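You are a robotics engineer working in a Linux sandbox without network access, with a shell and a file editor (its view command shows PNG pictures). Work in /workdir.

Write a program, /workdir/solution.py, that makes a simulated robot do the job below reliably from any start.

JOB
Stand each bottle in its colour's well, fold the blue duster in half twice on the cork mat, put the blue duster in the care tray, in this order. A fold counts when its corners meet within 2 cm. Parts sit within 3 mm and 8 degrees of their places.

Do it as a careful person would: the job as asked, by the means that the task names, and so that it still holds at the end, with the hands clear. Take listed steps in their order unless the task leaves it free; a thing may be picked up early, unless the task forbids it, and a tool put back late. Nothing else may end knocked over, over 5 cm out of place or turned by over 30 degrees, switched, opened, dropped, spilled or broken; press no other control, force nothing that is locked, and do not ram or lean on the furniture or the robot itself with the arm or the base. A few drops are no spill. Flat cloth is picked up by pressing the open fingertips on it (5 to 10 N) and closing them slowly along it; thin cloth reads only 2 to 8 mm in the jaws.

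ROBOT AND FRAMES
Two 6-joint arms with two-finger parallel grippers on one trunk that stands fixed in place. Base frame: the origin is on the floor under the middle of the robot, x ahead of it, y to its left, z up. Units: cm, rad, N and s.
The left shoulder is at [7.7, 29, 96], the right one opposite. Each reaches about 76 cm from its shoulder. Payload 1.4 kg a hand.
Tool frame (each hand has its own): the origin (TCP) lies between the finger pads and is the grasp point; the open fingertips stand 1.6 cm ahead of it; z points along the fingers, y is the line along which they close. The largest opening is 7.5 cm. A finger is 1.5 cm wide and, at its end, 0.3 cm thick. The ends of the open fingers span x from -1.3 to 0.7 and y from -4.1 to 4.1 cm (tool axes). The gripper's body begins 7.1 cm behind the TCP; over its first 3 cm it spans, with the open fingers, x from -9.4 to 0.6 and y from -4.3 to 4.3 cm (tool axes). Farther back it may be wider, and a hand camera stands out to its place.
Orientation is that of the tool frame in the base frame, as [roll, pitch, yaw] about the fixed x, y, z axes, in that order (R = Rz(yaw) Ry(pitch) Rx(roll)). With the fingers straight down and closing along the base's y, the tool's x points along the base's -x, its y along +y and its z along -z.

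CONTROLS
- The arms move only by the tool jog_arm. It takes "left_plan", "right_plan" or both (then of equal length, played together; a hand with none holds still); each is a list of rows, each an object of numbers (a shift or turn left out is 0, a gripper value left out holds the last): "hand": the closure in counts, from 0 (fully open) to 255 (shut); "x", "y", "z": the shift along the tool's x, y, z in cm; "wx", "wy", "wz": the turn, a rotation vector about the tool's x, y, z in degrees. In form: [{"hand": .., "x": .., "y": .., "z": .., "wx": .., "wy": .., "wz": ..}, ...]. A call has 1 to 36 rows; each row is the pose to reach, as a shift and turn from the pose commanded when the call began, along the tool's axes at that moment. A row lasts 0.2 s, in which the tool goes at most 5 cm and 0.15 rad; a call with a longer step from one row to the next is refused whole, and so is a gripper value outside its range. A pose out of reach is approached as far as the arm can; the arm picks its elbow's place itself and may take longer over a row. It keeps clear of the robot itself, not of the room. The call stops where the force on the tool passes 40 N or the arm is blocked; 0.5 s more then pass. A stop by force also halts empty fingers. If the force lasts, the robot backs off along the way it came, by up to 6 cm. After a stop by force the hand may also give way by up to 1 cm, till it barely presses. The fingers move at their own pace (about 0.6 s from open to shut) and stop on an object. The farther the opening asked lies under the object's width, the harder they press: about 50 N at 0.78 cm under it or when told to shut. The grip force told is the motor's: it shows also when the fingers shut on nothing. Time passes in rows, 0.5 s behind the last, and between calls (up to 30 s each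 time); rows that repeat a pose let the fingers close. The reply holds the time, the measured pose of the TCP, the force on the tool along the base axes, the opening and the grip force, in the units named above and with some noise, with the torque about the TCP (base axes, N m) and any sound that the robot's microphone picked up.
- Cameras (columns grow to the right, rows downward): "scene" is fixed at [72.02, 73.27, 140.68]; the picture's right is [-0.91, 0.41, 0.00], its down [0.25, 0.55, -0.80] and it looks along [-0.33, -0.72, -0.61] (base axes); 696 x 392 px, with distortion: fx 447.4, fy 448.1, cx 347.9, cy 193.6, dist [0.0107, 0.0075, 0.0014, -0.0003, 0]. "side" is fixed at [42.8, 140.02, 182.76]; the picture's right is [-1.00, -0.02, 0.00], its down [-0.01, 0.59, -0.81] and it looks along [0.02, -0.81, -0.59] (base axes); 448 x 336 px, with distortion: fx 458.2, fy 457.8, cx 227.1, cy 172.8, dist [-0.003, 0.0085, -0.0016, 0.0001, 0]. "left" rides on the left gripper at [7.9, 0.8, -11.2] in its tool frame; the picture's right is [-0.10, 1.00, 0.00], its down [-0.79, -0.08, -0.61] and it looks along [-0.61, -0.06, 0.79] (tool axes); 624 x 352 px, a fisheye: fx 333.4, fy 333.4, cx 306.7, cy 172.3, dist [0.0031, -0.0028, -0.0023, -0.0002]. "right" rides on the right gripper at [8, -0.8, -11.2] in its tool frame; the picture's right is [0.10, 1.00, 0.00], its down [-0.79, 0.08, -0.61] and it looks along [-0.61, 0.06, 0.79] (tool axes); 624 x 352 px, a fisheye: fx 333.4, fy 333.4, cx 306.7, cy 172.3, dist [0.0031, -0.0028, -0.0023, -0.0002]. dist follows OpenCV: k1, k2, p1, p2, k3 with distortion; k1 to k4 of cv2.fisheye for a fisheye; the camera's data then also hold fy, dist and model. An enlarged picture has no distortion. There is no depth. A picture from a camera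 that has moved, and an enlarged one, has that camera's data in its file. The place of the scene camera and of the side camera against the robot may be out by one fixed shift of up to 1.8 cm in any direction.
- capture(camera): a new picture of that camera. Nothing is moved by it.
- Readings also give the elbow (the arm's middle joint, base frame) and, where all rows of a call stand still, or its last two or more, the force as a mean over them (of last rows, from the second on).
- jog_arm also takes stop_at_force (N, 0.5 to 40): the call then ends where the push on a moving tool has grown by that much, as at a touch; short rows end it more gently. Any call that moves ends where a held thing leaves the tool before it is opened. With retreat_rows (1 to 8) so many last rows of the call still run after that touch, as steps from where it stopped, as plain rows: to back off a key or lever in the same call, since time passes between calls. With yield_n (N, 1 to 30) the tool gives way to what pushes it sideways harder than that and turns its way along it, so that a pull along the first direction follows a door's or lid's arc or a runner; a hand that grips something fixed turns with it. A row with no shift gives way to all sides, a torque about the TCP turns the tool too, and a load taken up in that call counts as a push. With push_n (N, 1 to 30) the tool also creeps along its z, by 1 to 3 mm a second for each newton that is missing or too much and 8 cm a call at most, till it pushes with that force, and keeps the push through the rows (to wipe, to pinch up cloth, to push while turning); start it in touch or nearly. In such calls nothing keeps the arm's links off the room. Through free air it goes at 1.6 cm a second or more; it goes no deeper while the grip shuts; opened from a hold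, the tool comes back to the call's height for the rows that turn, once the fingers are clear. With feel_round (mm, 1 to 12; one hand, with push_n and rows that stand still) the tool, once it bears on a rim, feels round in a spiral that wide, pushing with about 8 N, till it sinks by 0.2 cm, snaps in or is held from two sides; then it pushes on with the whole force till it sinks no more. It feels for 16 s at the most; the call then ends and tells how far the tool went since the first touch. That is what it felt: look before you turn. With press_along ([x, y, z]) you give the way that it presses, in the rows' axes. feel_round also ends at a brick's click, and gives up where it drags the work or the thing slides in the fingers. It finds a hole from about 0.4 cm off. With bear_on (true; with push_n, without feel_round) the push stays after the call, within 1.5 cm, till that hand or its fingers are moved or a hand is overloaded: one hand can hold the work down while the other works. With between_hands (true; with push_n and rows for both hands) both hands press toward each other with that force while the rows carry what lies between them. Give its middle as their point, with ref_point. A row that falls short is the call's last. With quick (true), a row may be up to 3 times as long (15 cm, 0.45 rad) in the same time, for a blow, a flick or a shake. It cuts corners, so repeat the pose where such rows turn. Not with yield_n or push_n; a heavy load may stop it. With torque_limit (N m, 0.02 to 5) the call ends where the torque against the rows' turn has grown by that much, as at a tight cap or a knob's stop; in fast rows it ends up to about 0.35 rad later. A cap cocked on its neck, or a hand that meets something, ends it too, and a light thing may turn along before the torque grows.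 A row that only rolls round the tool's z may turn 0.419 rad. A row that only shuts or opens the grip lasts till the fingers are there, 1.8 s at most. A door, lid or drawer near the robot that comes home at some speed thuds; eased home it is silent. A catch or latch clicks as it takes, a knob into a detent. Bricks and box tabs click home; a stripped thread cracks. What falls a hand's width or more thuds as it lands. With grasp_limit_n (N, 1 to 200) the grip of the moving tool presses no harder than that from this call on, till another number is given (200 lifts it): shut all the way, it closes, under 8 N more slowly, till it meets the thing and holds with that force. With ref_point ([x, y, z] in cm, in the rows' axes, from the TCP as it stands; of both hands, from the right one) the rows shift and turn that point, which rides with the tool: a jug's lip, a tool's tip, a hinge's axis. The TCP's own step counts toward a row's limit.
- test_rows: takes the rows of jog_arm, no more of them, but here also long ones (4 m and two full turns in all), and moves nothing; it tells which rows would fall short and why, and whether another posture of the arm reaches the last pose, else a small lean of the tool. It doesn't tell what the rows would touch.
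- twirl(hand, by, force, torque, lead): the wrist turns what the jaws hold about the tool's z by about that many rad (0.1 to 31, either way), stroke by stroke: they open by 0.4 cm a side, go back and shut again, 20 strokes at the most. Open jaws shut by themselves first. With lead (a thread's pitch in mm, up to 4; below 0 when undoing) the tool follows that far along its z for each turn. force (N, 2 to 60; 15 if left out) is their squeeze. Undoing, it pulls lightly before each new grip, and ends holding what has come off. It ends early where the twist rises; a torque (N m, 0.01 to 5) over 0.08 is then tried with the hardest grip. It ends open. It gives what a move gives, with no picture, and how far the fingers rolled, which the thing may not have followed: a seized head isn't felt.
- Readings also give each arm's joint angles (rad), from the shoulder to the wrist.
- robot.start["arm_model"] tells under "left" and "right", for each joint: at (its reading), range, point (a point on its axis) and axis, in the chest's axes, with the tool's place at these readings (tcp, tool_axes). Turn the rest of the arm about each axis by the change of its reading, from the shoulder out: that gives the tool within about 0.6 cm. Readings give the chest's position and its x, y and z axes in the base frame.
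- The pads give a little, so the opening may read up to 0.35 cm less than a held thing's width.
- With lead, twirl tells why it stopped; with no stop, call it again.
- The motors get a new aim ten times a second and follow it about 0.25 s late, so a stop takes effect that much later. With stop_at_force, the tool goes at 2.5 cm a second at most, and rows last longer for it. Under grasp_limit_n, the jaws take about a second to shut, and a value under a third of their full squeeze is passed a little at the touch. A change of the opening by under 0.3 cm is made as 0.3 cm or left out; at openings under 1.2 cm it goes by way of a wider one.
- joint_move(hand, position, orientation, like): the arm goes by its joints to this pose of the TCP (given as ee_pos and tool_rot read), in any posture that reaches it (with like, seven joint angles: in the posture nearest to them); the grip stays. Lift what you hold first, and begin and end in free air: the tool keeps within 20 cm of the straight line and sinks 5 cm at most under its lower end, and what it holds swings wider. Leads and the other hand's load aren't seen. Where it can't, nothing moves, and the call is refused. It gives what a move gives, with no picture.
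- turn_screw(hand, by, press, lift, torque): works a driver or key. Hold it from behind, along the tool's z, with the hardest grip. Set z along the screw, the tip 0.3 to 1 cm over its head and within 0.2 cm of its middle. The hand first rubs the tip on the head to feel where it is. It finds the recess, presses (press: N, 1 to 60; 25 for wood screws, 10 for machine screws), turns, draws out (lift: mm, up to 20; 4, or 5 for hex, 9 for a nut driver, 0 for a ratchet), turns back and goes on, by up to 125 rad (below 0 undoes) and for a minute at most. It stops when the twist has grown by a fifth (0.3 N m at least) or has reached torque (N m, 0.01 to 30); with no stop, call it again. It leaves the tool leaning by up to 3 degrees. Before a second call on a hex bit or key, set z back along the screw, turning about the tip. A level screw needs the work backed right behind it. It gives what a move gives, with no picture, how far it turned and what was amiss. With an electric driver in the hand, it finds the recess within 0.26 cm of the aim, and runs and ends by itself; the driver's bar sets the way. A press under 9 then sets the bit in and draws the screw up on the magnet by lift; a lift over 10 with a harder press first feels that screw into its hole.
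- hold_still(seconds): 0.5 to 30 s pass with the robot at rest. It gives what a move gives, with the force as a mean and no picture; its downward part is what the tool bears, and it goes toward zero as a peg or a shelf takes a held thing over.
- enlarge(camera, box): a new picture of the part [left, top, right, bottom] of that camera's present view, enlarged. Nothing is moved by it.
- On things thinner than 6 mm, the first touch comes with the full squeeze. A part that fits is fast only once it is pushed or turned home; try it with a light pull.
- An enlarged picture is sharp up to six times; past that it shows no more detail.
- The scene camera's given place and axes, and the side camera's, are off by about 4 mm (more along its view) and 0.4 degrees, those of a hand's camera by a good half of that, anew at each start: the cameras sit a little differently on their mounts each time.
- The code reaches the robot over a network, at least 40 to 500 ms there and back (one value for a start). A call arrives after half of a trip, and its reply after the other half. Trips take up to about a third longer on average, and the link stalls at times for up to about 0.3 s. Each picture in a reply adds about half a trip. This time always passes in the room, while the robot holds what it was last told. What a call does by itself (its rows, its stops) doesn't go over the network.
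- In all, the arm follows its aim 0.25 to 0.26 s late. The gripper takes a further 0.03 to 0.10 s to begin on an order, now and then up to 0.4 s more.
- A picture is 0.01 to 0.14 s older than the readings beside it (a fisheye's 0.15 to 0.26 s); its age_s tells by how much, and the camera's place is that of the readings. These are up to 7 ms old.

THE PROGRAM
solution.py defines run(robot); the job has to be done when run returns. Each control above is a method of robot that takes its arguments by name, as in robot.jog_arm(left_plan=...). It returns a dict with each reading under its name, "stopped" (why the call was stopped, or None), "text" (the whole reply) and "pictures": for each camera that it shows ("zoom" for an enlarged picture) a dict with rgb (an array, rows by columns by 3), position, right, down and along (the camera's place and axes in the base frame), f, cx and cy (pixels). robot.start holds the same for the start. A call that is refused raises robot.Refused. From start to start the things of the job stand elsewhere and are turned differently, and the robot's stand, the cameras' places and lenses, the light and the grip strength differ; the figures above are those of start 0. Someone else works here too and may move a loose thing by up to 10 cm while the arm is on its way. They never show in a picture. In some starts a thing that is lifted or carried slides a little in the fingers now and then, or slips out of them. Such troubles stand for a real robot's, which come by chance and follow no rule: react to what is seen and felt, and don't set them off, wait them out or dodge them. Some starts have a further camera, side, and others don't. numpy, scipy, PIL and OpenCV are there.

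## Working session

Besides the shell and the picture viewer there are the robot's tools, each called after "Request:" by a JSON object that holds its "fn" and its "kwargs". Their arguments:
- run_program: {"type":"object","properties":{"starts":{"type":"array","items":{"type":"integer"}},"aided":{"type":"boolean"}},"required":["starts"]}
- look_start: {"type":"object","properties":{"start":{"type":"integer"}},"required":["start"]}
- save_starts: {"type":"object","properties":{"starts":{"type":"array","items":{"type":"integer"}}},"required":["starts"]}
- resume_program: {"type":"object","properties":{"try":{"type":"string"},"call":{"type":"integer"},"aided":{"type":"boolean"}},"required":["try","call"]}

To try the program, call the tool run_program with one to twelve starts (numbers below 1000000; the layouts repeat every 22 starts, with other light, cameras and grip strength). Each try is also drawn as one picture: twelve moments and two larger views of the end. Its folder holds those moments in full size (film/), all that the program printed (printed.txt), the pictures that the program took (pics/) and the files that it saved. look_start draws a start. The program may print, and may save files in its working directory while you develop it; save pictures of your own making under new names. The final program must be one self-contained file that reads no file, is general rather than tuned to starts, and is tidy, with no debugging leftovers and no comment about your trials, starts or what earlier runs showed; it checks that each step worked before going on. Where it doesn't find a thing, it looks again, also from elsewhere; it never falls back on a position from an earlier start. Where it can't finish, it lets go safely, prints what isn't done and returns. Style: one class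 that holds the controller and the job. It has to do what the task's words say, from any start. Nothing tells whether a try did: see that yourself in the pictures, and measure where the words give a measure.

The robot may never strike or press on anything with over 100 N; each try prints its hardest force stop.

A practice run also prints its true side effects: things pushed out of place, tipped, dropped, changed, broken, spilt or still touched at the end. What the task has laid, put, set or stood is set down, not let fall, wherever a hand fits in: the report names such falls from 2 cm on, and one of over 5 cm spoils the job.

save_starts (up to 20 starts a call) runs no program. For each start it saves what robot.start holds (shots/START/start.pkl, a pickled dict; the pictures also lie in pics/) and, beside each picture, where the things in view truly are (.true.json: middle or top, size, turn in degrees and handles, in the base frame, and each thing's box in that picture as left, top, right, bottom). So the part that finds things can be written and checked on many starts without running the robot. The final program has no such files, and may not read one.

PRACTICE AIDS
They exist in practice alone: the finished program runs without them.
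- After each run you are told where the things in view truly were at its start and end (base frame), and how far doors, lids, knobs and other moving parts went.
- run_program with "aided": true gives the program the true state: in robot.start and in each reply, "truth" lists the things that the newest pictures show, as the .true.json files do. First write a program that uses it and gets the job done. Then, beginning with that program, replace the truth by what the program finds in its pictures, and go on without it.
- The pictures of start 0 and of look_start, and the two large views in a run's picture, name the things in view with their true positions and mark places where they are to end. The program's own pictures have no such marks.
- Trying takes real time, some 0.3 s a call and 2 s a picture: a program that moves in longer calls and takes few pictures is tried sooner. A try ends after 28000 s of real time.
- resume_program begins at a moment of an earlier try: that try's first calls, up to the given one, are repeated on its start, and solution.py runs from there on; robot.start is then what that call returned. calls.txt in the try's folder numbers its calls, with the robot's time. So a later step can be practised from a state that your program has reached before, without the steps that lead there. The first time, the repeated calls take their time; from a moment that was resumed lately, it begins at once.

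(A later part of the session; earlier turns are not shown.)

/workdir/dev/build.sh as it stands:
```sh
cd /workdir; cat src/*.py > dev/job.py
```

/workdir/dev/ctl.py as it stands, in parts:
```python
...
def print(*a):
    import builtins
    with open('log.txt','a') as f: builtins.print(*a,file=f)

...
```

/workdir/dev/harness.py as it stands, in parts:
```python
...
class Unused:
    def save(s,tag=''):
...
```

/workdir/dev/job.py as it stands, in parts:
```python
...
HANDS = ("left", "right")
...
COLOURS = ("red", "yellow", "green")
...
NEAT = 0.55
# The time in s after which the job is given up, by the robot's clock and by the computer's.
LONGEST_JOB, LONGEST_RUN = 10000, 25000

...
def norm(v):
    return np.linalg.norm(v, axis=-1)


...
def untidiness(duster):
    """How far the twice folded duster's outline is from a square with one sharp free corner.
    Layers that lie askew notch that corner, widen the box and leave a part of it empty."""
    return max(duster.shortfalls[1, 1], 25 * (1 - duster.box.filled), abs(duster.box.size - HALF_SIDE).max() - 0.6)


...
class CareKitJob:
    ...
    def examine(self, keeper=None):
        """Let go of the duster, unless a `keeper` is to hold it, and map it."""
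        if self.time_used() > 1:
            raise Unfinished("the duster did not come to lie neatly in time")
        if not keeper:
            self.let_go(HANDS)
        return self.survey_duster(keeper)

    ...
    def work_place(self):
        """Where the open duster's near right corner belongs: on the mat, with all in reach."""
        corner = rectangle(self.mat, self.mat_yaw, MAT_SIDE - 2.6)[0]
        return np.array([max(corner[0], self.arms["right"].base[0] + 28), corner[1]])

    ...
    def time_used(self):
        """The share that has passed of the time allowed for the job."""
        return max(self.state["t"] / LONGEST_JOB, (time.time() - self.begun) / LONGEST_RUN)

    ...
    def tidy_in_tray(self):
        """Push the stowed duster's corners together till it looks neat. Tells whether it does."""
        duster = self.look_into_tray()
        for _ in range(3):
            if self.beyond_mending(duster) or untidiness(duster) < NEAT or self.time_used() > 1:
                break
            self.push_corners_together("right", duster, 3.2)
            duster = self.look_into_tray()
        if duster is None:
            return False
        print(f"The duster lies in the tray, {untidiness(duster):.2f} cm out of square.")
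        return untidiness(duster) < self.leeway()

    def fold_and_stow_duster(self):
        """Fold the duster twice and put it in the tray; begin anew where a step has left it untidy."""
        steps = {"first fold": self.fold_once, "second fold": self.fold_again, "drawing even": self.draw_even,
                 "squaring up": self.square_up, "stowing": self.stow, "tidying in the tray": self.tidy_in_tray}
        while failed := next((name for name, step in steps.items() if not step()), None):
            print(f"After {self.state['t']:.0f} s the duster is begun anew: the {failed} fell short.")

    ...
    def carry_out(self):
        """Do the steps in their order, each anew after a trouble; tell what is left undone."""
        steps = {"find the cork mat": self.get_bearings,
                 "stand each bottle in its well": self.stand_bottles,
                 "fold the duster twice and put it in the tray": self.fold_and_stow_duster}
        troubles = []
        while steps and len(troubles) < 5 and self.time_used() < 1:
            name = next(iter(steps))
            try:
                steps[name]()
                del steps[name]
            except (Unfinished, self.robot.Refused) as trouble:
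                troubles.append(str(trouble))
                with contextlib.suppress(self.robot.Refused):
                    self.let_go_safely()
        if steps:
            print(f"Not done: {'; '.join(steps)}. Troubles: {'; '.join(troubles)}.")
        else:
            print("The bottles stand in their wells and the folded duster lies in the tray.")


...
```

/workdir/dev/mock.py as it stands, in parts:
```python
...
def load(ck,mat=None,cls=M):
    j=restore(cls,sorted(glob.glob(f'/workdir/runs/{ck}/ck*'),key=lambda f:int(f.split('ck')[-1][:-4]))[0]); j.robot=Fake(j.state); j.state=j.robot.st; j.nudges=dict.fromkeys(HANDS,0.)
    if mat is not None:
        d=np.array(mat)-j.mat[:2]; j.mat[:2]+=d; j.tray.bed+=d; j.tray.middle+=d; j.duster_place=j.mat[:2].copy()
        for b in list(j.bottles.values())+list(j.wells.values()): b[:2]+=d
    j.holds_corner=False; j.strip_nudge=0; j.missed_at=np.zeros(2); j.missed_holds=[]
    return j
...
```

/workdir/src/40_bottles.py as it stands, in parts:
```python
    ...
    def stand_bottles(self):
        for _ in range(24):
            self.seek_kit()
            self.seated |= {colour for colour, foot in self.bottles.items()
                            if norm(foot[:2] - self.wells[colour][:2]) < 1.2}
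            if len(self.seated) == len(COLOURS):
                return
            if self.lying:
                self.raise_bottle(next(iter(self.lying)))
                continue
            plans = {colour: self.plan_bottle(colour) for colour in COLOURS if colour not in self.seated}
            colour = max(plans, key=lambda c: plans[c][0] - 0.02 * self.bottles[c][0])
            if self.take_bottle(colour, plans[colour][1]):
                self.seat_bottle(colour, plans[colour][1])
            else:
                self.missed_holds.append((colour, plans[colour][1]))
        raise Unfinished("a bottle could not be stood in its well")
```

```bash
cd /workdir; python3 - <<'E'
f='src/40_bottles.py'; s=open(f).read()
a="""            if len(self.seated) == len(COLOURS):
                return
"""
assert s.count(a)==1
s=s.replace(a,a+"""            if self.time_used() > 1:
                break
""")
open(f,'w').write(s)
E
sh dev/build.sh; cd dev; cat mock.py | head -70; cat > mock3.py <<'E'
from mock import *
class M2(M):
    def aided(s): return False
    def rim_seen(s,*a):
        s.k=getattr(s,'k',0)+1; return 7.6 if s.k==5 else 6.0
for m in [(58,22.5)]:
    j=load('053_start11',m,M2); j.begun=time.time(); j.strip_nudge=0.
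    tb=j.tray.bed-j.work_place()
    j.script=[((0,0),(29.4,29.4)),(14.4,29.4,0),(14.4,29.4,0),*[(14.7,14.7,0)]*4,(tb-[5.8,7.5],(14.7,16.2)),(tb-[5.8,7.5],(14.7,14.7))]
    keep=j.robot.jog_arm
    def jog(keep=keep,j=j,**k):
        r=keep(**k)
        for h in HANDS:
            if r[h+'_gripper_width']==.3: r[h+'_gripper_width']=.45
        return r
    j.robot.jog_arm=jog
    try: j.fold_and_stow_duster(); print('DONE',len(j.script))
    except IndexError: print('script ran out',traceback.extract_tb(sys.exc_info()[2])[1:3])
E
time python3 mock3.py 2>&1 | tail -40
```

```text
"""Dry run of the duster steps on an ideal robot, with synthetic maps."""
from harness import *
import glob
class Fake:
    def __init__(s,st): s.st=dict(st,t=0); s.f=open('/tmp/mock.log','w'); s.n=0; s.truth={}; s.t=0; s.calls=[]
    def jog_arm(s,**k):
        s.n+=1; rows=0
        for h in HANDS:
            if h+'_plan' in k:
                P=k[h+'_plan']; rows=len(P); r=P[-1]; R=Rotation.from_euler('xyz',s.st[h+'_tool_rot']).as_matrix()
                assert rows<=36
                A=np.array([[0]*6]+[[q[c] for c in('x','y','z','wx','wy','wz')] for q in P]); assert norm(np.diff(A[:,:3],axis=0)).max()<5
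                d=np.array([r['x'],r['y'],r['z']])
                if 'stop_at_force' in k: d=d*0.11
                s.st[h+'_ee_pos']=(np.array(s.st[h+'_ee_pos'])+R@d).tolist()
                s.st[h+'_tool_rot']=Rotation.from_matrix(R@turn(np.radians([r['wx'],r['wy'],r['wz']]))).as_euler('xyz').tolist()
                if 'hand' in r: s.st[h+'_gripper_width']=max(.3,7.5*(1-r['hand']/255))
        s.t+=.2*rows+.7; s.st=dict(s.st,stopped=None,text='',t=s.t); return s.st
    def hold_still(s,seconds): s.t+=seconds; return s.st
class M(Dev):
    def look(s,n): return s.views[n]
    def look_closer(s,n,p): return s.views[n]
    def shift_seen(s,*a): return np.zeros(2)
    def rim_seen(s,*a): return 6.5
    def find_tray(s,*a): return True
    def move(s,paths,*a,**k):
        ms=np.array([s.margins(h,p) for h in paths for p in paths[h]]); w=ms.min(); n=len(next(iter(paths.values())))
        g=min(s.gaps({h:paths[h][i] for h in paths}).min() for i in range(n))
        c=min(s.clearance(*[np.r_[a[2:5],a[7:]] for a in s.body(h,p,s.opening(h))]) for h in paths for p in paths[h])
        who=[f.name for f in traceback.extract_stack()[-9:-1] if f.name not in('f','dry','<module>')][-5:]
        if c<.5: print('     close %.1f'%c,who)
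        if w<0.04 or g<2: print('     tight: margin %.2f (%d) gap %.1f'%(w,ms.min(0).argmin(),g),who)
        return super().move(paths,*a,**k)
    def note(s,*v):
        if v[0]=='DID' and v[1] not in('shift_seen','halves_seen','nip'): print('  ',v[1],v[2],v[4],round(v[6]),*[np.degrees(s.stance(h)).round() for h in HANDS])
    def pinch_stances(s,spots,*a):
        r=super().pinch_stances(spots,*a); print('      stances',r and {h:np.degrees(x).round() for h,x in r.items()}); return r
    def look_at_duster(s,hands,fixed):
        g=plane_grid(s.duster_place,34,.2); w=s.work_place(); P=s.script.pop(0)
        if len(P)==3: P=rectangle(s.duster_place,0,np.array(P[:2]))-w
        if len(P)==2: c,size=P; P=np.array(c)+(SQUARE+.5)*size
        mask=cv2.fillPoly(np.zeros(g.shape[:2],np.uint8),[((np.array(P)+w-g[0,0])/.2).round().astype(np.int32)],1)>0
        return make_map(g,mask,mask&False)
def load(ck,mat=None,cls=M):
    j=restore(cls,sorted(glob.glob(f'/workdir/runs/{ck}/ck*'),key=lambda f:int(f.split('ck')[-1][:-4]))[0]); j.robot=Fake(j.state); j.state=j.robot.st; j.nudges=dict.fromkeys(HANDS,0.)
    if mat is not None:
        d=np.array(mat)-j.mat[:2]; j.mat[:2]+=d; j.tray.bed+=d; j.tray.middle+=d; j.duster_place=j.mat[:2].copy()
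        for b in list(j.bottles.values())+list(j.wells.values()): b[:2]+=d
    j.holds_corner=False; j.strip_nudge=0; j.missed_at=np.zeros(2); j.missed_holds=[]
    return j
def dry(ck='018_start4',mat=None):
    j=load(ck,mat)
    tb=j.tray.bed-j.work_place()
    j.script=[((0,0),(29.4,29.4)),(14.4,25.4,0),(14.4,29.4,0),*[(14.7,14.7,0)]*5,*[(tb-[5.8,7.5],(14.7,14.7))]*3]
    t=time.time()
    try: j.fold_and_stow_duster(); print('finished, left',len(j.script))
    except IndexError: print('script ran out')
    print('sim',round(j.robot.t),'cpu %.1f'%(time.time()-t))
if __name__=='__main__':
    for m in eval(sys.argv[1]): print('MAT',m); dry('053_start11',m)
      stances {'left': array([  0.,   0., -90.]), 'right': array([ 2., 32., 86.])}
   pinch [] True 21 [  0.  -0. -90.] [ 2. 32. 86.]
   fold_in_half [] True 31 [ 40.  -0. -90.] [40. -0. 90.]
      stances {'left': array([0., 0., 0.])}
   pinch [] True 47 [ 0. -0.  0.] [0. 0. 6.]
   fold_strip [] False 55 [-0. -0.  0.] [0. 0. 6.]
      stances {'left': array([0., 0., 0.])}
   pinch [] True 73 [ 0. -0.  0.] [0. 0. 6.]
   fold_strip [] True 94 [52. -0. 90.] [0. 0. 6.]
      stances {'left': array([  0.,   0., -45.])}
   pinch [] True 111 [  6.   5. -45.] [ 0.  0. -4.]
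   draw_even [] True 116 [ 24.  24. -45.] [ 0.  0. -4.]
      stances {'left': array([ 0.,  0., 45.])}
   pinch [] True 132 [ 0. -0. 45.] [0. 0. 6.]
   push_corners_together ['left'] True 143 [ 0. -0. 45.] [0. 0. 6.]
   square_up [] True 151 [ 10.  -4. -20.] [0. 0. 6.]
      stances {'right': array([  0.,   0., -45.])}
   pinch [] True 165 [ 10.  -4. -20.] [  6.   5. -45.]
   stow [] True 174 [ 10.  -4. -20.] [ 19.   7. -34.]
      stances {'right': array([26., 26., 45.])}
   pinch [] True 190 [0. 0. 6.] [26. 26. 45.]
   push_corners_together ['right'] True 201 [0. 0. 6.] [26. 26. 45.]
The duster lies in the tray, 0.00 cm out of square.
DONE 0
real	0m3.207s
user	0m3.257s
sys	0m0.096s
```

```bash
cd /workdir; sed -i 's/except (Unfinished, self.robot.Refused) as trouble:/except (Unfinished, ValueError, self.robot.Refused) as trouble:/' src/60_fold.py; sh dev/build.sh; cp -r src bak/src_100; cp dev/job.py bak/job_100.py
CAP=$(( ( $(date -d '08:43:00' +%s) - $(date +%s) ) / 50 * 50 )); sed "s/^LONGEST_JOB, LONGEST_RUN = 10000, 25000/LONGEST_JOB, LONGEST_RUN = 10000, $CAP/" dev/job.py > solution.py; diff dev/job.py solution.py; python3 -c "import solution"; grep -n "open(\|import " solution.py; df -h /workdir | tail -1; free -m
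```

```text
92c92
< LONGEST_JOB, LONGEST_RUN = 10000, 25000
---
> LONGEST_JOB, LONGEST_RUN = 10000, 4100
6:import contextlib
7:import itertools
8:import time
9:from types import SimpleNamespace
11:import cv2
12:import numpy as np
13:from scipy import ndimage
14:from scipy.optimize import least_squares
15:from scipy.spatial.transform import Rotation
/dev/vda        252G   13G   69G  16% /
               total        used        free      shared  buff/cache   available
Mem:            3984         435        3328          13         507        3549
Swap:              0           0           0
```

Request:
{"fn": "run_program", "kwargs": {"starts": [1000,1001,1002,1003,1004,1005,1006,1007,1008,1009,1010,1011], "aided": false}}

```text
start 1000: the program ran to its end; ended at 1438 s after 698 calls; force stops 0; side effects: none; picture: runs/100_start1000/film.png
truly, at the start (base frame, cm): polish bottle middle [32.8, -7.0, 79.4], turned 170.0 degrees; fret oil bottle middle [39.6, -8.7, 79.4], turned 59.0 degrees; cleaner bottle middle [25.4, -8.4, 79.4], turned 154.0 degrees; blue duster middle [47.6, 14.9, 76.4], its own corners [[50.7, 17.2, 74.4], [42.5, 23.2, 74.4], [51.4, 21.6, 76.2], [45.7, 3.2, 74.4]], 20% lying open; cork mat top [43.0, 17.5, 74.3], turned -90.0 degrees; care tray top [34.0, -25.0, 74.6], turned -90.0 degrees; care tray middle [37.0, -25.0, 75.5], turned -90.0 degrees
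truly, at the end (base frame, cm): polish bottle middle [48.6, -17.6, 80.0], turned 145.0 degrees; fret oil bottle middle [48.6, -25.1, 80.0], turned 89.0 degrees; cleaner bottle middle [48.6, -32.4, 80.0], turned 78.0 degrees; blue duster middle [57.8, 16.1, 75.2], its own corners [[59.0, -0.5, 74.4], [54.8, 24.4, 75.0], [56.1, 15.5, 75.0], [44.3, 11.0, 75.7]], 39% lying open; cork mat top [43.0, 17.5, 74.3], turned -90.0 degrees; care tray top [34.0, -25.0, 74.6], turned -90.0 degrees; care tray middle [37.0, -25.0, 75.5], turned -90.0 degrees; red plug middle [32.0, 49.2, 74.6], turned 90.0 degrees; yellow plug middle [27.2, 50.2, 74.6], turned 90.0 degrees; white plug middle [41.6, 50.0, 74.6], turned 90.0 degrees; green plug middle [36.8, 52.6, 74.6], turned 90.0 degrees
After 1147 s the duster is begun anew: the squaring up fell short.
Not done: fold the duster twice and put it in the tray. Troubles: the duster did not come to lie neatly in time.

start 1001: the program ran to its end; ended at 631 s after 362 calls; force stops 0; side effects: none; picture: runs/100_start1001/film.png
truly, at the start (base frame, cm): polish bottle middle [67.3, -16.8, 79.4], turned 1.0 degrees; fret oil bottle middle [33.9, -12.4, 79.4], turned -151.0 degrees; cleaner bottle middle [40.3, -12.6, 79.4], turned -101.0 degrees; blue duster middle [54.0, 10.0, 76.6], its own corners [[58.5, 11.9, 74.4], [50.7, 18.8, 74.4], [58.8, 12.7, 80.2], [51.2, -2.8, 74.5]], 22% lying open; cork mat top [53.0, 12.5, 74.3], turned -90.0 degrees; care tray top [44.0, -30.0, 74.6], turned -90.0 degrees; care tray middle [47.0, -30.0, 75.5], turned -90.0 degrees
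truly, at the end (base frame, cm): polish bottle middle [58.6, -22.7, 80.0], turned -41.0 degrees; fret oil bottle middle [58.6, -30.1, 80.0], turned 179.0 degrees; cleaner bottle middle [58.7, -37.4, 80.0], turned -158.0 degrees; blue duster middle [43.1, -29.8, 74.9], its own corners [[47.6, -20.6, 75.2], [46.5, -20.3, 74.7], [47.1, -20.9, 75.7], [47.9, -21.1, 75.1]], 27% lying open; cork mat top [53.0, 12.5, 74.3], turned -90.0 degrees; care tray top [44.0, -30.0, 74.6], turned -90.0 degrees; care tray middle [47.0, -30.0, 75.5], turned -90.0 degrees; yellow plug middle [37.2, 45.2, 74.6], turned 90.0 degrees; red plug middle [42.0, 44.2, 74.6], turned 90.0 degrees; green plug middle [46.8, 47.6, 74.6], turned 90.0 degrees; white plug middle [51.6, 45.0, 74.6], turned 90.0 degrees
The duster lies in the tray, 0.34 cm out of square.
The bottles stand in their wells and the folded duster lies in the tray.

start 1002: the program ran to its end; ended at 1369 s after 629 calls; force stops 0; side effects: none; picture: runs/100_start1002/film.png
truly, at the start (base frame, cm): polish bottle middle [54.6, -2.7, 79.4], turned -129.0 degrees; fret oil bottle middle [47.8, -3.9, 79.4], turned 174.0 degrees; cleaner bottle middle [40.3, -4.4, 79.4], turned 106.0 degrees; blue duster middle [47.2, 23.7, 76.5], its own corners [[51.3, 25.5, 74.4], [42.5, 30.7, 74.4], [46.4, 31.8, 81.7], [44.3, 12.4, 74.4]], 21% lying open; cork mat top [48.0, 22.5, 74.3], turned -90.0 degrees; care tray top [39.0, -20.0, 74.6], turned -90.0 degrees; care tray middle [42.0, -20.0, 75.5], turned -90.0 degrees
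truly, at the end (base frame, cm): polish bottle middle [53.6, -12.5, 80.0], turned -141.0 degrees; fret oil bottle middle [53.7, -19.9, 80.0], turned -149.0 degrees; cleaner bottle middle [53.6, -27.3, 80.0], turned 70.0 degrees; blue duster middle [58.7, 19.8, 75.4], its own corners [[59.5, 36.2, 76.2], [61.8, 33.2, 74.4], [61.9, 9.2, 74.4], [58.1, 13.9, 75.3]], 35% lying open; cork mat top [48.0, 22.5, 74.3], turned -90.0 degrees; care tray top [39.0, -20.0, 74.6], turned -90.0 degrees; care tray middle [42.0, -20.0, 75.5], turned -90.0 degrees; red plug middle [37.0, 54.2, 74.6], turned 90.0 degrees; yellow plug middle [32.2, 55.2, 74.6], turned 90.0 degrees; white plug middle [46.6, 55.0, 74.6], turned 90.0 degrees; green plug middle [41.8, 57.6, 74.6], turned 90.0 degrees
The duster lies in the tray, 1.35 cm out of square.
After 1172 s the duster is begun anew: the tidying in the tray fell short.
Not done: fold the duster twice and put it in the tray. Troubles: the duster did not come to lie neatly in time.

start 1003: the program ran to its end; ended at 1177 s after 600 calls; force stops 0; side effects: none; picture: runs/100_start1003/film.png
truly, at the start (base frame, cm): polish bottle middle [37.4, -14.7, 79.4], turned 4.0 degrees; fret oil bottle middle [52.3, -12.8, 79.4], turned -172.0 degrees; cleaner bottle middle [30.8, -11.7, 79.4], turned 24.0 degrees; blue duster middle [51.5, 7.7, 76.3], its own corners [[54.6, 10.9, 74.4], [46.7, 15.8, 74.7], [55.6, 12.8, 74.6], [47.2, -3.6, 74.5]], 21% lying open; cork mat top [53.0, 12.5, 74.3], turned -90.0 degrees; care tray top [44.0, -30.0, 74.6], turned -90.0 degrees; care tray middle [47.0, -30.0, 75.5], turned -90.0 degrees; red plug middle [42.0, 44.2, 74.6], turned 90.0 degrees; yellow plug middle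 [37.2, 45.2, 74.6], turned 90.0 degrees
truly, at the end (base frame, cm): polish bottle middle [58.6, -22.6, 80.0], turned -13.0 degrees; fret oil bottle middle [58.6, -29.9, 80.0], turned -134.0 degrees; cleaner bottle middle [58.6, -37.4, 80.0], turned -21.0 degrees; blue duster middle [44.0, -30.7, 75.0], its own corners [[48.9, -22.5, 75.9], [49.8, -23.0, 76.3], [49.7, -22.5, 75.6], [48.1, -21.9, 74.7]], 27% lying open; cork mat top [53.0, 12.5, 74.3], turned -90.0 degrees; care tray top [44.0, -30.0, 74.6], turned -90.0 degrees; care tray middle [47.0, -30.0, 75.5], turned -90.0 degrees; yellow plug middle [37.2, 45.2, 74.6], turned 90.0 degrees; red plug middle [42.0, 44.2, 74.6], turned 90.0 degrees; green plug middle [46.8, 47.6, 74.6], turned 90.0 degrees; white plug middle [51.6, 45.0, 74.6], turned 90.0 degrees
After 627 s the duster is begun anew: the second fold fell short.
The duster lies in the tray, 0.34 cm out of square.
The bottles stand in their wells and the folded duster lies in the tray.

start 1004: the program ran to its end; ended at 1349 s after 718 calls; force stops 0; side effects: none; picture: runs/100_start1004/film.png
truly, at the start (base frame, cm): polish bottle middle [32.2, -8.8, 79.4], turned 15.0 degrees; fret oil bottle middle [52.9, -9.5, 79.4], turned -7.0 degrees; cleaner bottle middle [44.7, -7.7, 79.4], turned 56.0 degrees; blue duster middle [46.1, 13.6, 76.4], its own corners [[50.7, 15.3, 74.4], [42.5, 20.6, 74.4], [40.8, 18.9, 78.8], [47.3, -0.2, 74.4]], 25% lying open; cork mat top [53.0, 17.5, 74.3], turned -90.0 degrees; care tray top [44.0, -25.0, 74.6], turned -90.0 degrees; care tray middle [47.0, -25.0, 75.5], turned -90.0 degrees
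truly, at the end (base frame, cm): polish bottle middle [58.6, -17.5, 80.0], turned -9.0 degrees; fret oil bottle middle [58.6, -24.9, 80.0], turned -62.0 degrees; cleaner bottle middle [58.7, -32.3, 80.0], turned 22.0 degrees; blue duster middle [44.5, -24.6, 75.4], its own corners [[49.8, -15.7, 75.2], [47.1, -18.7, 76.6], [47.0, -15.9, 74.7], [50.5, -17.2, 74.7]], 27% lying open; cork mat top [53.0, 17.5, 74.3], turned -90.0 degrees; care tray top [44.0, -25.0, 74.6], turned -90.0 degrees; care tray middle [47.0, -25.0, 75.5], turned -90.0 degrees; yellow plug middle [37.2, 50.2, 74.6], turned 90.0 degrees; red plug middle [42.0, 49.2, 74.6], turned 90.0 degrees; green plug middle [46.8, 52.6, 74.6], turned 90.0 degrees; white plug middle [51.6, 50.0, 74.6], turned 90.0 degrees
After 550 s the duster is begun anew: the squaring up fell short.
The duster lies in the tray, 1.41 cm out of square.
The bottles stand in their wells and the folded duster lies in the tray.

start 1005: the program ran to its end; ended at 646 s after 362 calls; force stops 0; side effects: none; picture: runs/100_start1005/film.png
truly, at the start (base frame, cm): polish bottle middle [47.1, -18.9, 79.4], turned 166.0 degrees; fret oil bottle middle [59.4, -19.2, 79.4], turned 62.0 degrees; cleaner bottle middle [24.8, -18.8, 79.4], turned -129.0 degrees; blue duster middle [46.0, 4.2, 76.0], its own corners [[48.8, 6.9, 74.4], [40.2, 7.9, 74.4], [49.1, 10.4, 79.1], [49.4, -7.8, 74.5]], 22% lying open; cork mat top [48.0, 7.5, 74.3], turned -90.0 degrees; care tray top [39.0, -35.0, 74.6], turned -90.0 degrees; care tray middle [42.0, -35.0, 75.5], turned -90.0 degrees; red plug middle [37.0, 39.2, 74.6], turned 90.0 degrees; yellow plug middle [32.2, 40.2, 74.6], turned 90.0 degrees
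truly, at the end (base frame, cm): polish bottle middle [53.6, -27.6, 80.0], turned 155.0 degrees; fret oil bottle middle [53.6, -35.0, 80.0], turned -13.0 degrees; cleaner bottle middle [53.6, -42.3, 80.0], turned 164.0 degrees; blue duster middle [38.8, -35.9, 75.0], its own corners [[44.1, -27.2, 75.1], [43.0, -26.9, 74.7], [43.3, -27.4, 75.7], [44.3, -27.6, 76.0]], 27% lying open; cork mat top [48.0, 7.5, 74.3], turned -90.0 degrees; care tray top [39.0, -35.0, 74.6], turned -90.0 degrees; yellow plug middle [32.2, 40.2, 74.6], turned 90.0 degrees; care tray middle [42.0, -35.0, 75.5], turned -90.0 degrees; red plug middle [37.0, 39.2, 74.6], turned 90.0 degrees; green plug middle [41.8, 42.6, 74.6], turned 90.0 degrees; white plug middle [46.6, 40.0, 74.6], turned 90.0 degrees
The duster lies in the tray, 0.33 cm out of square.
The bottles stand in their wells and the folded duster lies in the tray.

start 1006: the program ran to its end; ended at 1359 s after 766 calls; force stops 0; side effects: none; picture: runs/100_start1006/film.png
truly, at the start (base frame, cm): polish bottle middle [52.6, -3.0, 79.4], turned -98.0 degrees; fret oil bottle middle [37.1, -4.1, 79.4], turned 11.0 degrees; cleaner bottle middle [44.2, -3.8, 79.4], turned 116.0 degrees; blue duster middle [54.2, 18.0, 76.3], its own corners [[59.6, 19.1, 74.4], [55.2, 26.8, 74.4], [60.2, 17.6, 75.7], [44.8, 6.5, 74.4]], 22% lying open; cork mat top [58.0, 22.5, 74.3], turned -90.0 degrees; care tray top [49.0, -20.0, 74.6], turned -90.0 degrees; care tray middle [52.0, -20.0, 75.5], turned -90.0 degrees
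truly, at the end (base frame, cm): polish bottle middle [63.6, -12.6, 80.0], turned -168.0 degrees; fret oil bottle middle [63.5, -20.0, 80.0], turned -18.0 degrees; cleaner bottle middle [63.6, -27.4, 80.0], turned 107.0 degrees; blue duster middle [56.7, 12.8, 74.9], its own corners [[63.8, -0.7, 74.1], [45.4, 9.4, 75.3], [61.9, 31.0, 75.9], [44.5, 17.9, 75.3]], 47% lying open; cork mat top [58.0, 22.5, 74.3], turned -90.0 degrees; care tray top [49.0, -20.0, 74.6], turned -90.0 degrees; yellow plug middle [42.2, 55.2, 74.6], turned 90.0 degrees; care tray middle [52.0, -20.0, 75.5], turned -90.0 degrees; red plug middle [47.0, 54.2, 74.6], turned 90.0 degrees; green plug middle [51.8, 57.6, 74.6], turned 90.0 degrees; white plug middle [56.6, 55.0, 74.6], turned 90.0 degrees
After 830 s the duster is begun anew: the second fold fell short.
Not done: fold the duster twice and put it in the tray. Troubles: the duster did not come to lie neatly in time.

start 1007: the program ran to its end; ended at 1399 s after 755 calls; force stops 0; side effects: none; picture: runs/100_start1007/film.png
truly, at the start (base frame, cm): polish bottle middle [37.1, -14.0, 79.4], turned -10.0 degrees; fret oil bottle middle [28.0, -13.9, 79.4], turned -158.0 degrees; cleaner bottle middle [61.5, -16.4, 79.4], turned 113.0 degrees; blue duster middle [40.6, 10.2, 76.4], its own corners [[44.6, 11.1, 74.4], [39.6, 18.0, 74.4], [47.0, 10.7, 76.2], [36.8, -2.2, 74.5]], 22% lying open; cork mat top [48.0, 12.5, 74.3], turned -90.0 degrees; care tray top [39.0, -30.0, 74.6], turned -90.0 degrees; care tray middle [42.0, -30.0, 75.5], turned -90.0 degrees; red plug middle [37.0, 44.2, 74.6], turned 90.0 degrees; yellow plug middle [32.2, 45.2, 74.6], turned 90.0 degrees; white plug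 middle [46.6, 45.0, 74.6], turned 90.0 degrees
truly, at the end (base frame, cm): polish bottle middle [53.6, -22.6, 80.0], turned -17.0 degrees; fret oil bottle middle [53.6, -30.0, 80.0], turned 156.0 degrees; cleaner bottle middle [53.6, -37.4, 80.0], turned 68.0 degrees; blue duster middle [47.9, 13.5, 75.3], its own corners [[53.2, 22.8, 74.4], [56.0, 20.5, 74.5], [55.7, 19.9, 74.5], [54.2, 14.9, 74.4]], 28% lying open; cork mat top [48.0, 12.5, 74.3], turned -90.0 degrees; care tray top [39.0, -30.0, 74.6], turned -90.0 degrees; yellow plug middle [32.2, 45.2, 74.6], turned 90.0 degrees; red plug middle [37.0, 44.2, 74.6], turned 90.0 degrees; care tray middle [42.0, -30.0, 75.5], turned -90.0 degrees; green plug middle [41.8, 47.6, 74.6], turned 90.0 degrees; white plug middle [46.6, 45.0, 74.6], turned 90.0 degrees
After 633 s the duster is begun anew: the squaring up fell short.
After 1076 s the duster is begun anew: the second fold fell short.
Not done: fold the duster twice and put it in the tray. Troubles: the duster did not come to lie neatly in time.

start 1008: the program ran to its end; ended at 1294 s after 717 calls; force stops 0; side effects: none; picture: runs/100_start1008/film.png
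truly, at the start (base frame, cm): polish bottle middle [35.4, -18.9, 79.4], turned -163.0 degrees; fret oil bottle middle [41.8, -18.8, 79.4], turned 172.0 degrees; cleaner bottle middle [28.0, -18.3, 79.4], turned -113.0 degrees; blue duster middle [49.5, 3.9, 76.6], its own corners [[53.9, 5.4, 74.6], [49.0, 10.6, 74.4], [55.8, 6.7, 77.8], [46.4, -9.2, 74.4]], 22% lying open; cork mat top [48.0, 7.5, 74.3], turned -90.0 degrees; care tray top [39.0, -35.0, 74.6], turned -90.0 degrees; care tray middle [42.0, -35.0, 75.5], turned -90.0 degrees
truly, at the end (base frame, cm): polish bottle middle [53.6, -27.7, 80.0], turned 179.0 degrees; fret oil bottle middle [53.6, -34.9, 80.0], turned 91.0 degrees; cleaner bottle middle [53.6, -42.3, 80.0], turned -157.0 degrees; blue duster middle [45.8, 2.8, 74.6], its own corners [[53.0, -11.4, 76.1], [52.5, 17.2, 74.6], [52.5, 17.2, 74.4], [52.0, -11.1, 75.4]], 51% lying open; cork mat top [48.0, 7.5, 74.3], turned -90.0 degrees; care tray top [39.0, -35.0, 74.6], turned -90.0 degrees; yellow plug middle [32.2, 40.2, 74.6], turned 90.0 degrees; red plug middle [37.0, 39.2, 74.6], turned 90.0 degrees; green plug middle [41.8, 42.6, 74.6], turned 90.0 degrees; care tray middle [42.0, -35.0, 75.5], turned -90.0 degrees; white plug middle [46.6, 40.0, 74.6], turned 90.0 degrees
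After 643 s the duster is begun anew: the second fold fell short.
After 1024 s the duster is begun anew: the second fold fell short.
Not done: fold the duster twice and put it in the tray. Troubles: the duster did not come to lie neatly in time.

start 1009: the program ran to its end; ended at 1411 s after 883 calls; force stops 0; side effects: none; picture: runs/100_start1009/film.png
truly, at the start (base frame, cm): polish bottle middle [33.6, -3.5, 79.4], turned -52.0 degrees; fret oil bottle middle [52.3, -1.8, 79.4], turned 9.0 degrees; cleaner bottle middle [24.5, -3.8, 79.4], turned -41.0 degrees; blue duster middle [44.4, 25.3, 76.4], its own corners [[47.7, 28.6, 74.4], [40.0, 30.8, 74.4], [47.9, 30.7, 74.9], [48.5, 12.3, 74.5]], 19% lying open; cork mat top [43.0, 22.5, 74.3], turned -90.0 degrees; care tray top [34.0, -20.0, 74.6], turned -90.0 degrees; care tray middle [37.0, -20.0, 75.5], turned -90.0 degrees; red plug middle [32.0, 54.2, 74.6], turned 90.0 degrees; white plug middle [41.6, 55.0, 74.6], turned 90.0 degrees; yellow plug middle [27.2, 55.2, 74.6], turned 90.0 degrees
truly, at the end (base frame, cm): polish bottle middle [48.6, -12.6, 80.0], turned -73.0 degrees; fret oil bottle middle [48.6, -20.0, 80.0], turned 28.0 degrees; cleaner bottle middle [48.6, -27.4, 80.0], turned -103.0 degrees; blue duster middle [51.2, 16.7, 74.7], its own corners [[55.2, 6.8, 74.5], [57.8, 29.5, 74.6], [38.9, 32.2, 74.4], [37.4, 4.4, 75.0]], 78% lying open; cork mat top [43.0, 22.5, 74.3], turned -90.0 degrees; care tray top [34.0, -20.0, 74.6], turned -90.0 degrees; care tray middle [37.0, -20.0, 75.5], turned -90.0 degrees; red plug middle [32.0, 54.2, 74.6], turned 90.0 degrees; yellow plug middle [27.2, 55.2, 74.6], turned 90.0 degrees; white plug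 middle [41.6, 55.0, 74.6], turned 90.0 degrees; green plug middle [36.8, 57.6, 74.6], turned 90.0 degrees
After 735 s the duster is begun anew: the squaring up fell short.
After 1230 s the duster is begun anew: the second fold fell short.
Not done: fold the duster twice and put it in the tray. Troubles: the duster did not come to lie neatly in time.

start 1010: the program ran to its end; ended at 1375 s after 727 calls; force stops 0; side effects: none; picture: runs/100_start1010/film.png
truly, at the start (base frame, cm): polish bottle middle [40.3, -14.2, 79.4], turned 17.0 degrees; fret oil bottle middle [48.3, -11.7, 79.4], turned -45.0 degrees; cleaner bottle middle [28.4, -13.1, 79.4], turned -23.0 degrees; blue duster middle [50.0, 11.2, 76.3], its own corners [[53.4, 14.2, 74.4], [45.3, 21.1, 74.4], [52.9, 16.3, 79.3], [49.7, -0.6, 74.4]], 21% lying open; cork mat top [43.0, 12.5, 74.3], turned -90.0 degrees; care tray top [34.0, -30.0, 74.6], turned -90.0 degrees; care tray middle [37.0, -30.0, 75.5], turned -90.0 degrees
truly, at the end (base frame, cm): polish bottle middle [48.6, -22.6, 80.0], turned 2.0 degrees; fret oil bottle middle [48.6, -29.9, 80.0], turned -126.0 degrees; cleaner bottle middle [48.6, -37.4, 80.0], turned -69.0 degrees; blue duster middle [54.0, 7.6, 75.1], its own corners [[57.6, 23.4, 76.8], [40.3, 8.9, 74.4], [54.9, 12.1, 74.9], [57.9, -1.6, 75.0]], 38% lying open; cork mat top [43.0, 12.5, 74.3], turned -90.0 degrees; care tray top [34.0, -30.0, 74.6], turned -90.0 degrees; care tray middle [37.0, -30.0, 75.5], turned -90.0 degrees; red plug middle [32.0, 44.2, 74.6], turned 90.0 degrees; yellow plug middle [27.2, 45.2, 74.6], turned 90.0 degrees; green plug middle [36.8, 47.6, 74.6], turned 90.0 degrees; white plug middle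 [41.6, 45.0, 74.6], turned 90.0 degrees
After 535 s the duster is begun anew: the second fold fell short.
After 1058 s the duster is begun anew: the second fold fell short.
Not done: fold the duster twice and put it in the tray. Troubles: the duster did not come to lie neatly in time.

start 1011: the program ran to its end; ended at 1358 s after 720 calls; force stops 0; side effects: none; picture: runs/100_start1011/film.png
truly, at the start (base frame, cm): polish bottle middle [36.7, -16.1, 79.4], turned 9.0 degrees; fret oil bottle middle [56.9, -18.7, 79.4], turned 40.0 degrees; cleaner bottle middle [46.0, -18.0, 79.4], turned 161.0 degrees; blue duster middle [64.0, 3.7, 75.8], its own corners [[68.5, 5.3, 74.4], [62.2, 11.3, 74.4], [55.9, 7.1, 74.4], [61.5, -8.9, 74.4]], 28% lying open; cork mat top [58.0, 7.5, 74.3], turned -90.0 degrees; care tray top [49.0, -35.0, 74.6], turned -90.0 degrees; care tray middle [52.0, -35.0, 75.5], turned -90.0 degrees
truly, at the end (base frame, cm): polish bottle middle [63.6, -27.6, 80.0], turned -20.0 degrees; fret oil bottle middle [63.6, -35.0, 80.0], turned 59.0 degrees; cleaner bottle middle [63.7, -42.4, 80.0], turned 134.0 degrees; blue duster middle [52.6, 1.7, 74.5], its own corners [[38.0, 15.9, 74.4], [67.1, 15.3, 75.2], [67.1, -8.6, 75.1], [38.2, -8.2, 75.3]], 88% lying open; cork mat top [58.0, 7.5, 74.3], turned -90.0 degrees; care tray top [49.0, -35.0, 74.6], turned -90.0 degrees; yellow plug middle [42.2, 40.2, 74.6], turned 90.0 degrees; red plug middle [47.0, 39.2, 74.6], turned 90.0 degrees; green plug middle [51.8, 42.6, 74.6], turned 90.0 degrees; care tray middle [52.0, -35.0, 75.5], turned -90.0 degrees; white plug middle [56.6, 40.0, 74.6], turned 90.0 degrees
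After 625 s the duster is begun anew: the squaring up fell short.
After 1088 s the duster is begun anew: the second fold fell short.
Not done: fold the duster twice and put it in the tray. Troubles: the duster did not come to lie neatly in time.
```

```bash
cd /workdir; cp solution.py bak/solution_tried_100.py; cp dev/job.py solution.py; python3 - <<'E'
import numpy as np
for s,k in {1001:[[47.6,-20.6,75.2],[46.5,-20.3,74.7],[47.1,-20.9,75.7],[47.9,-21.1,75.1]],
1003:[[48.9,-22.5,75.9],[49.8,-23.0,76.3],[49.7,-22.5,75.6],[48.1,-21.9,74.7]],
1004:[[49.8,-15.7,75.2],[47.1,-18.7,76.6],[47.0,-15.9,74.7],[50.5,-17.2,74.7]],
1005:[[44.1,-27.2,75.1],[43.0,-26.9,74.7],[43.3,-27.4,75.7],[44.3,-27.6,76.0]]}.items():
    k=np.array(k); d=np.linalg.norm(k[:,None]-k[None],axis=-1); print(s,d[np.triu_indices(4,1)].round(2),d.max().round(2))
from PIL import Image
ims=[Image.open(f'runs/100_start{s}/film.png').convert('RGB') for s in (1001,1005,1003,1004)]
print(ims[0].size); w,h=ims[0].size
out=Image.new('RGB',(1800,int(2*900*0.4*h/w)))
for i,im in enumerate(ims): out.paste(im.crop((0,int(h*0.6),w,h)).resize((900,int(900*0.4*h/w))),(i%2*900,i//2*int(900*0.4*h/w)))
out.save('/tmp/s.png')
E
grep -il "thud\|left the tool\|slip" runs/100*/calls.txt runs/100*/printed.txt; head -3 runs/100_start1001/calls.txt | cut -c1-200; sed -n '/^    def carry_out/,$p' solution.py
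```

```text
1001 [1.24 0.77 0.59 1.31 1.66 1.02] 1.66
1003 [1.1  0.85 1.56 0.87 2.58 1.93] 2.58
1004 [4.27 2.85 1.73 3.39 4.17 3.73] 4.27
1005 [1.21 1.02 1.   1.16 1.97 1.06] 1.97
(1280, 1000)
1 3.9 s jog_arm
2 4.5 s capture
3 5.3 s capture
    def carry_out(self):
        """Do the steps in their order, each anew after a trouble; tell what is left undone."""
        steps = {"find the cork mat": self.get_bearings,
                 "stand each bottle in its well": self.stand_bottles,
                 "fold the duster twice and put it in the tray": self.fold_and_stow_duster}
        troubles = []
        while steps and len(troubles) < 5 and self.time_used() < 1:
            name = next(iter(steps))
            try:
                steps[name]()
                del steps[name]
            except (Unfinished, ValueError, self.robot.Refused) as trouble:
                troubles.append(str(trouble))
                with contextlib.suppress(self.robot.Refused):
                    self.let_go_safely()
        if steps:
            print(f"Not done: {'; '.join(steps)}. Troubles: {'; '.join(troubles)}.")
        else:
            print("The bottles stand in their wells and the folded duster lies in the tray.")


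def run(robot):
    CareKitJob(robot).carry_out()
```

View /tmp/s.png

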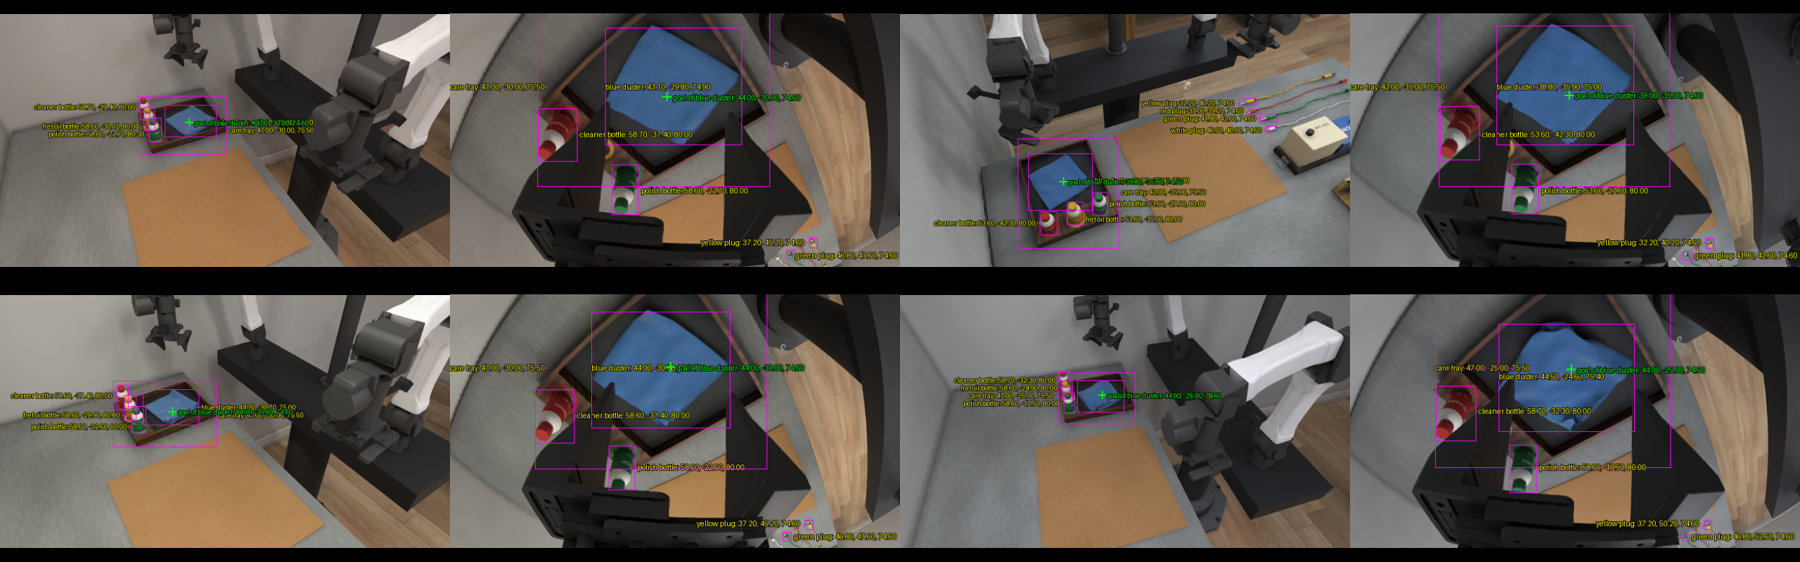

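```bash
cd /workdir; python3 - <<'E'
s=open('solution.py').read()
a='''        print(f"The duster lies in the tray, {untidiness(duster):.2f} cm out of square.")
'''
assert s.count(a)==1
s=s.replace(a,'''        if untidiness(duster) > NEAT:
            print(f"The duster lies {untidiness(duster):.1f} cm out of square: its corners may not meet within 2 cm.")
''')
open('solution.py','w').write(s)
E
python3 -c "import solution; print(solution.run)"; diff bak/solution_tried_100.py solution.py
```

```text
<function run at 0x7feeaef93740>
92c92
< LONGEST_JOB, LONGEST_RUN = 10000, 4100
---
> LONGEST_JOB, LONGEST_RUN = 10000, 25000
1890c1890,1891
<         print(f"The duster lies in the tray, {untidiness(duster):.2f} cm out of square.")
---
>         if untidiness(duster) > NEAT:
>             print(f"The duster lies {untidiness(duster):.1f} cm out of square: its corners may not meet within 2 cm.")
```

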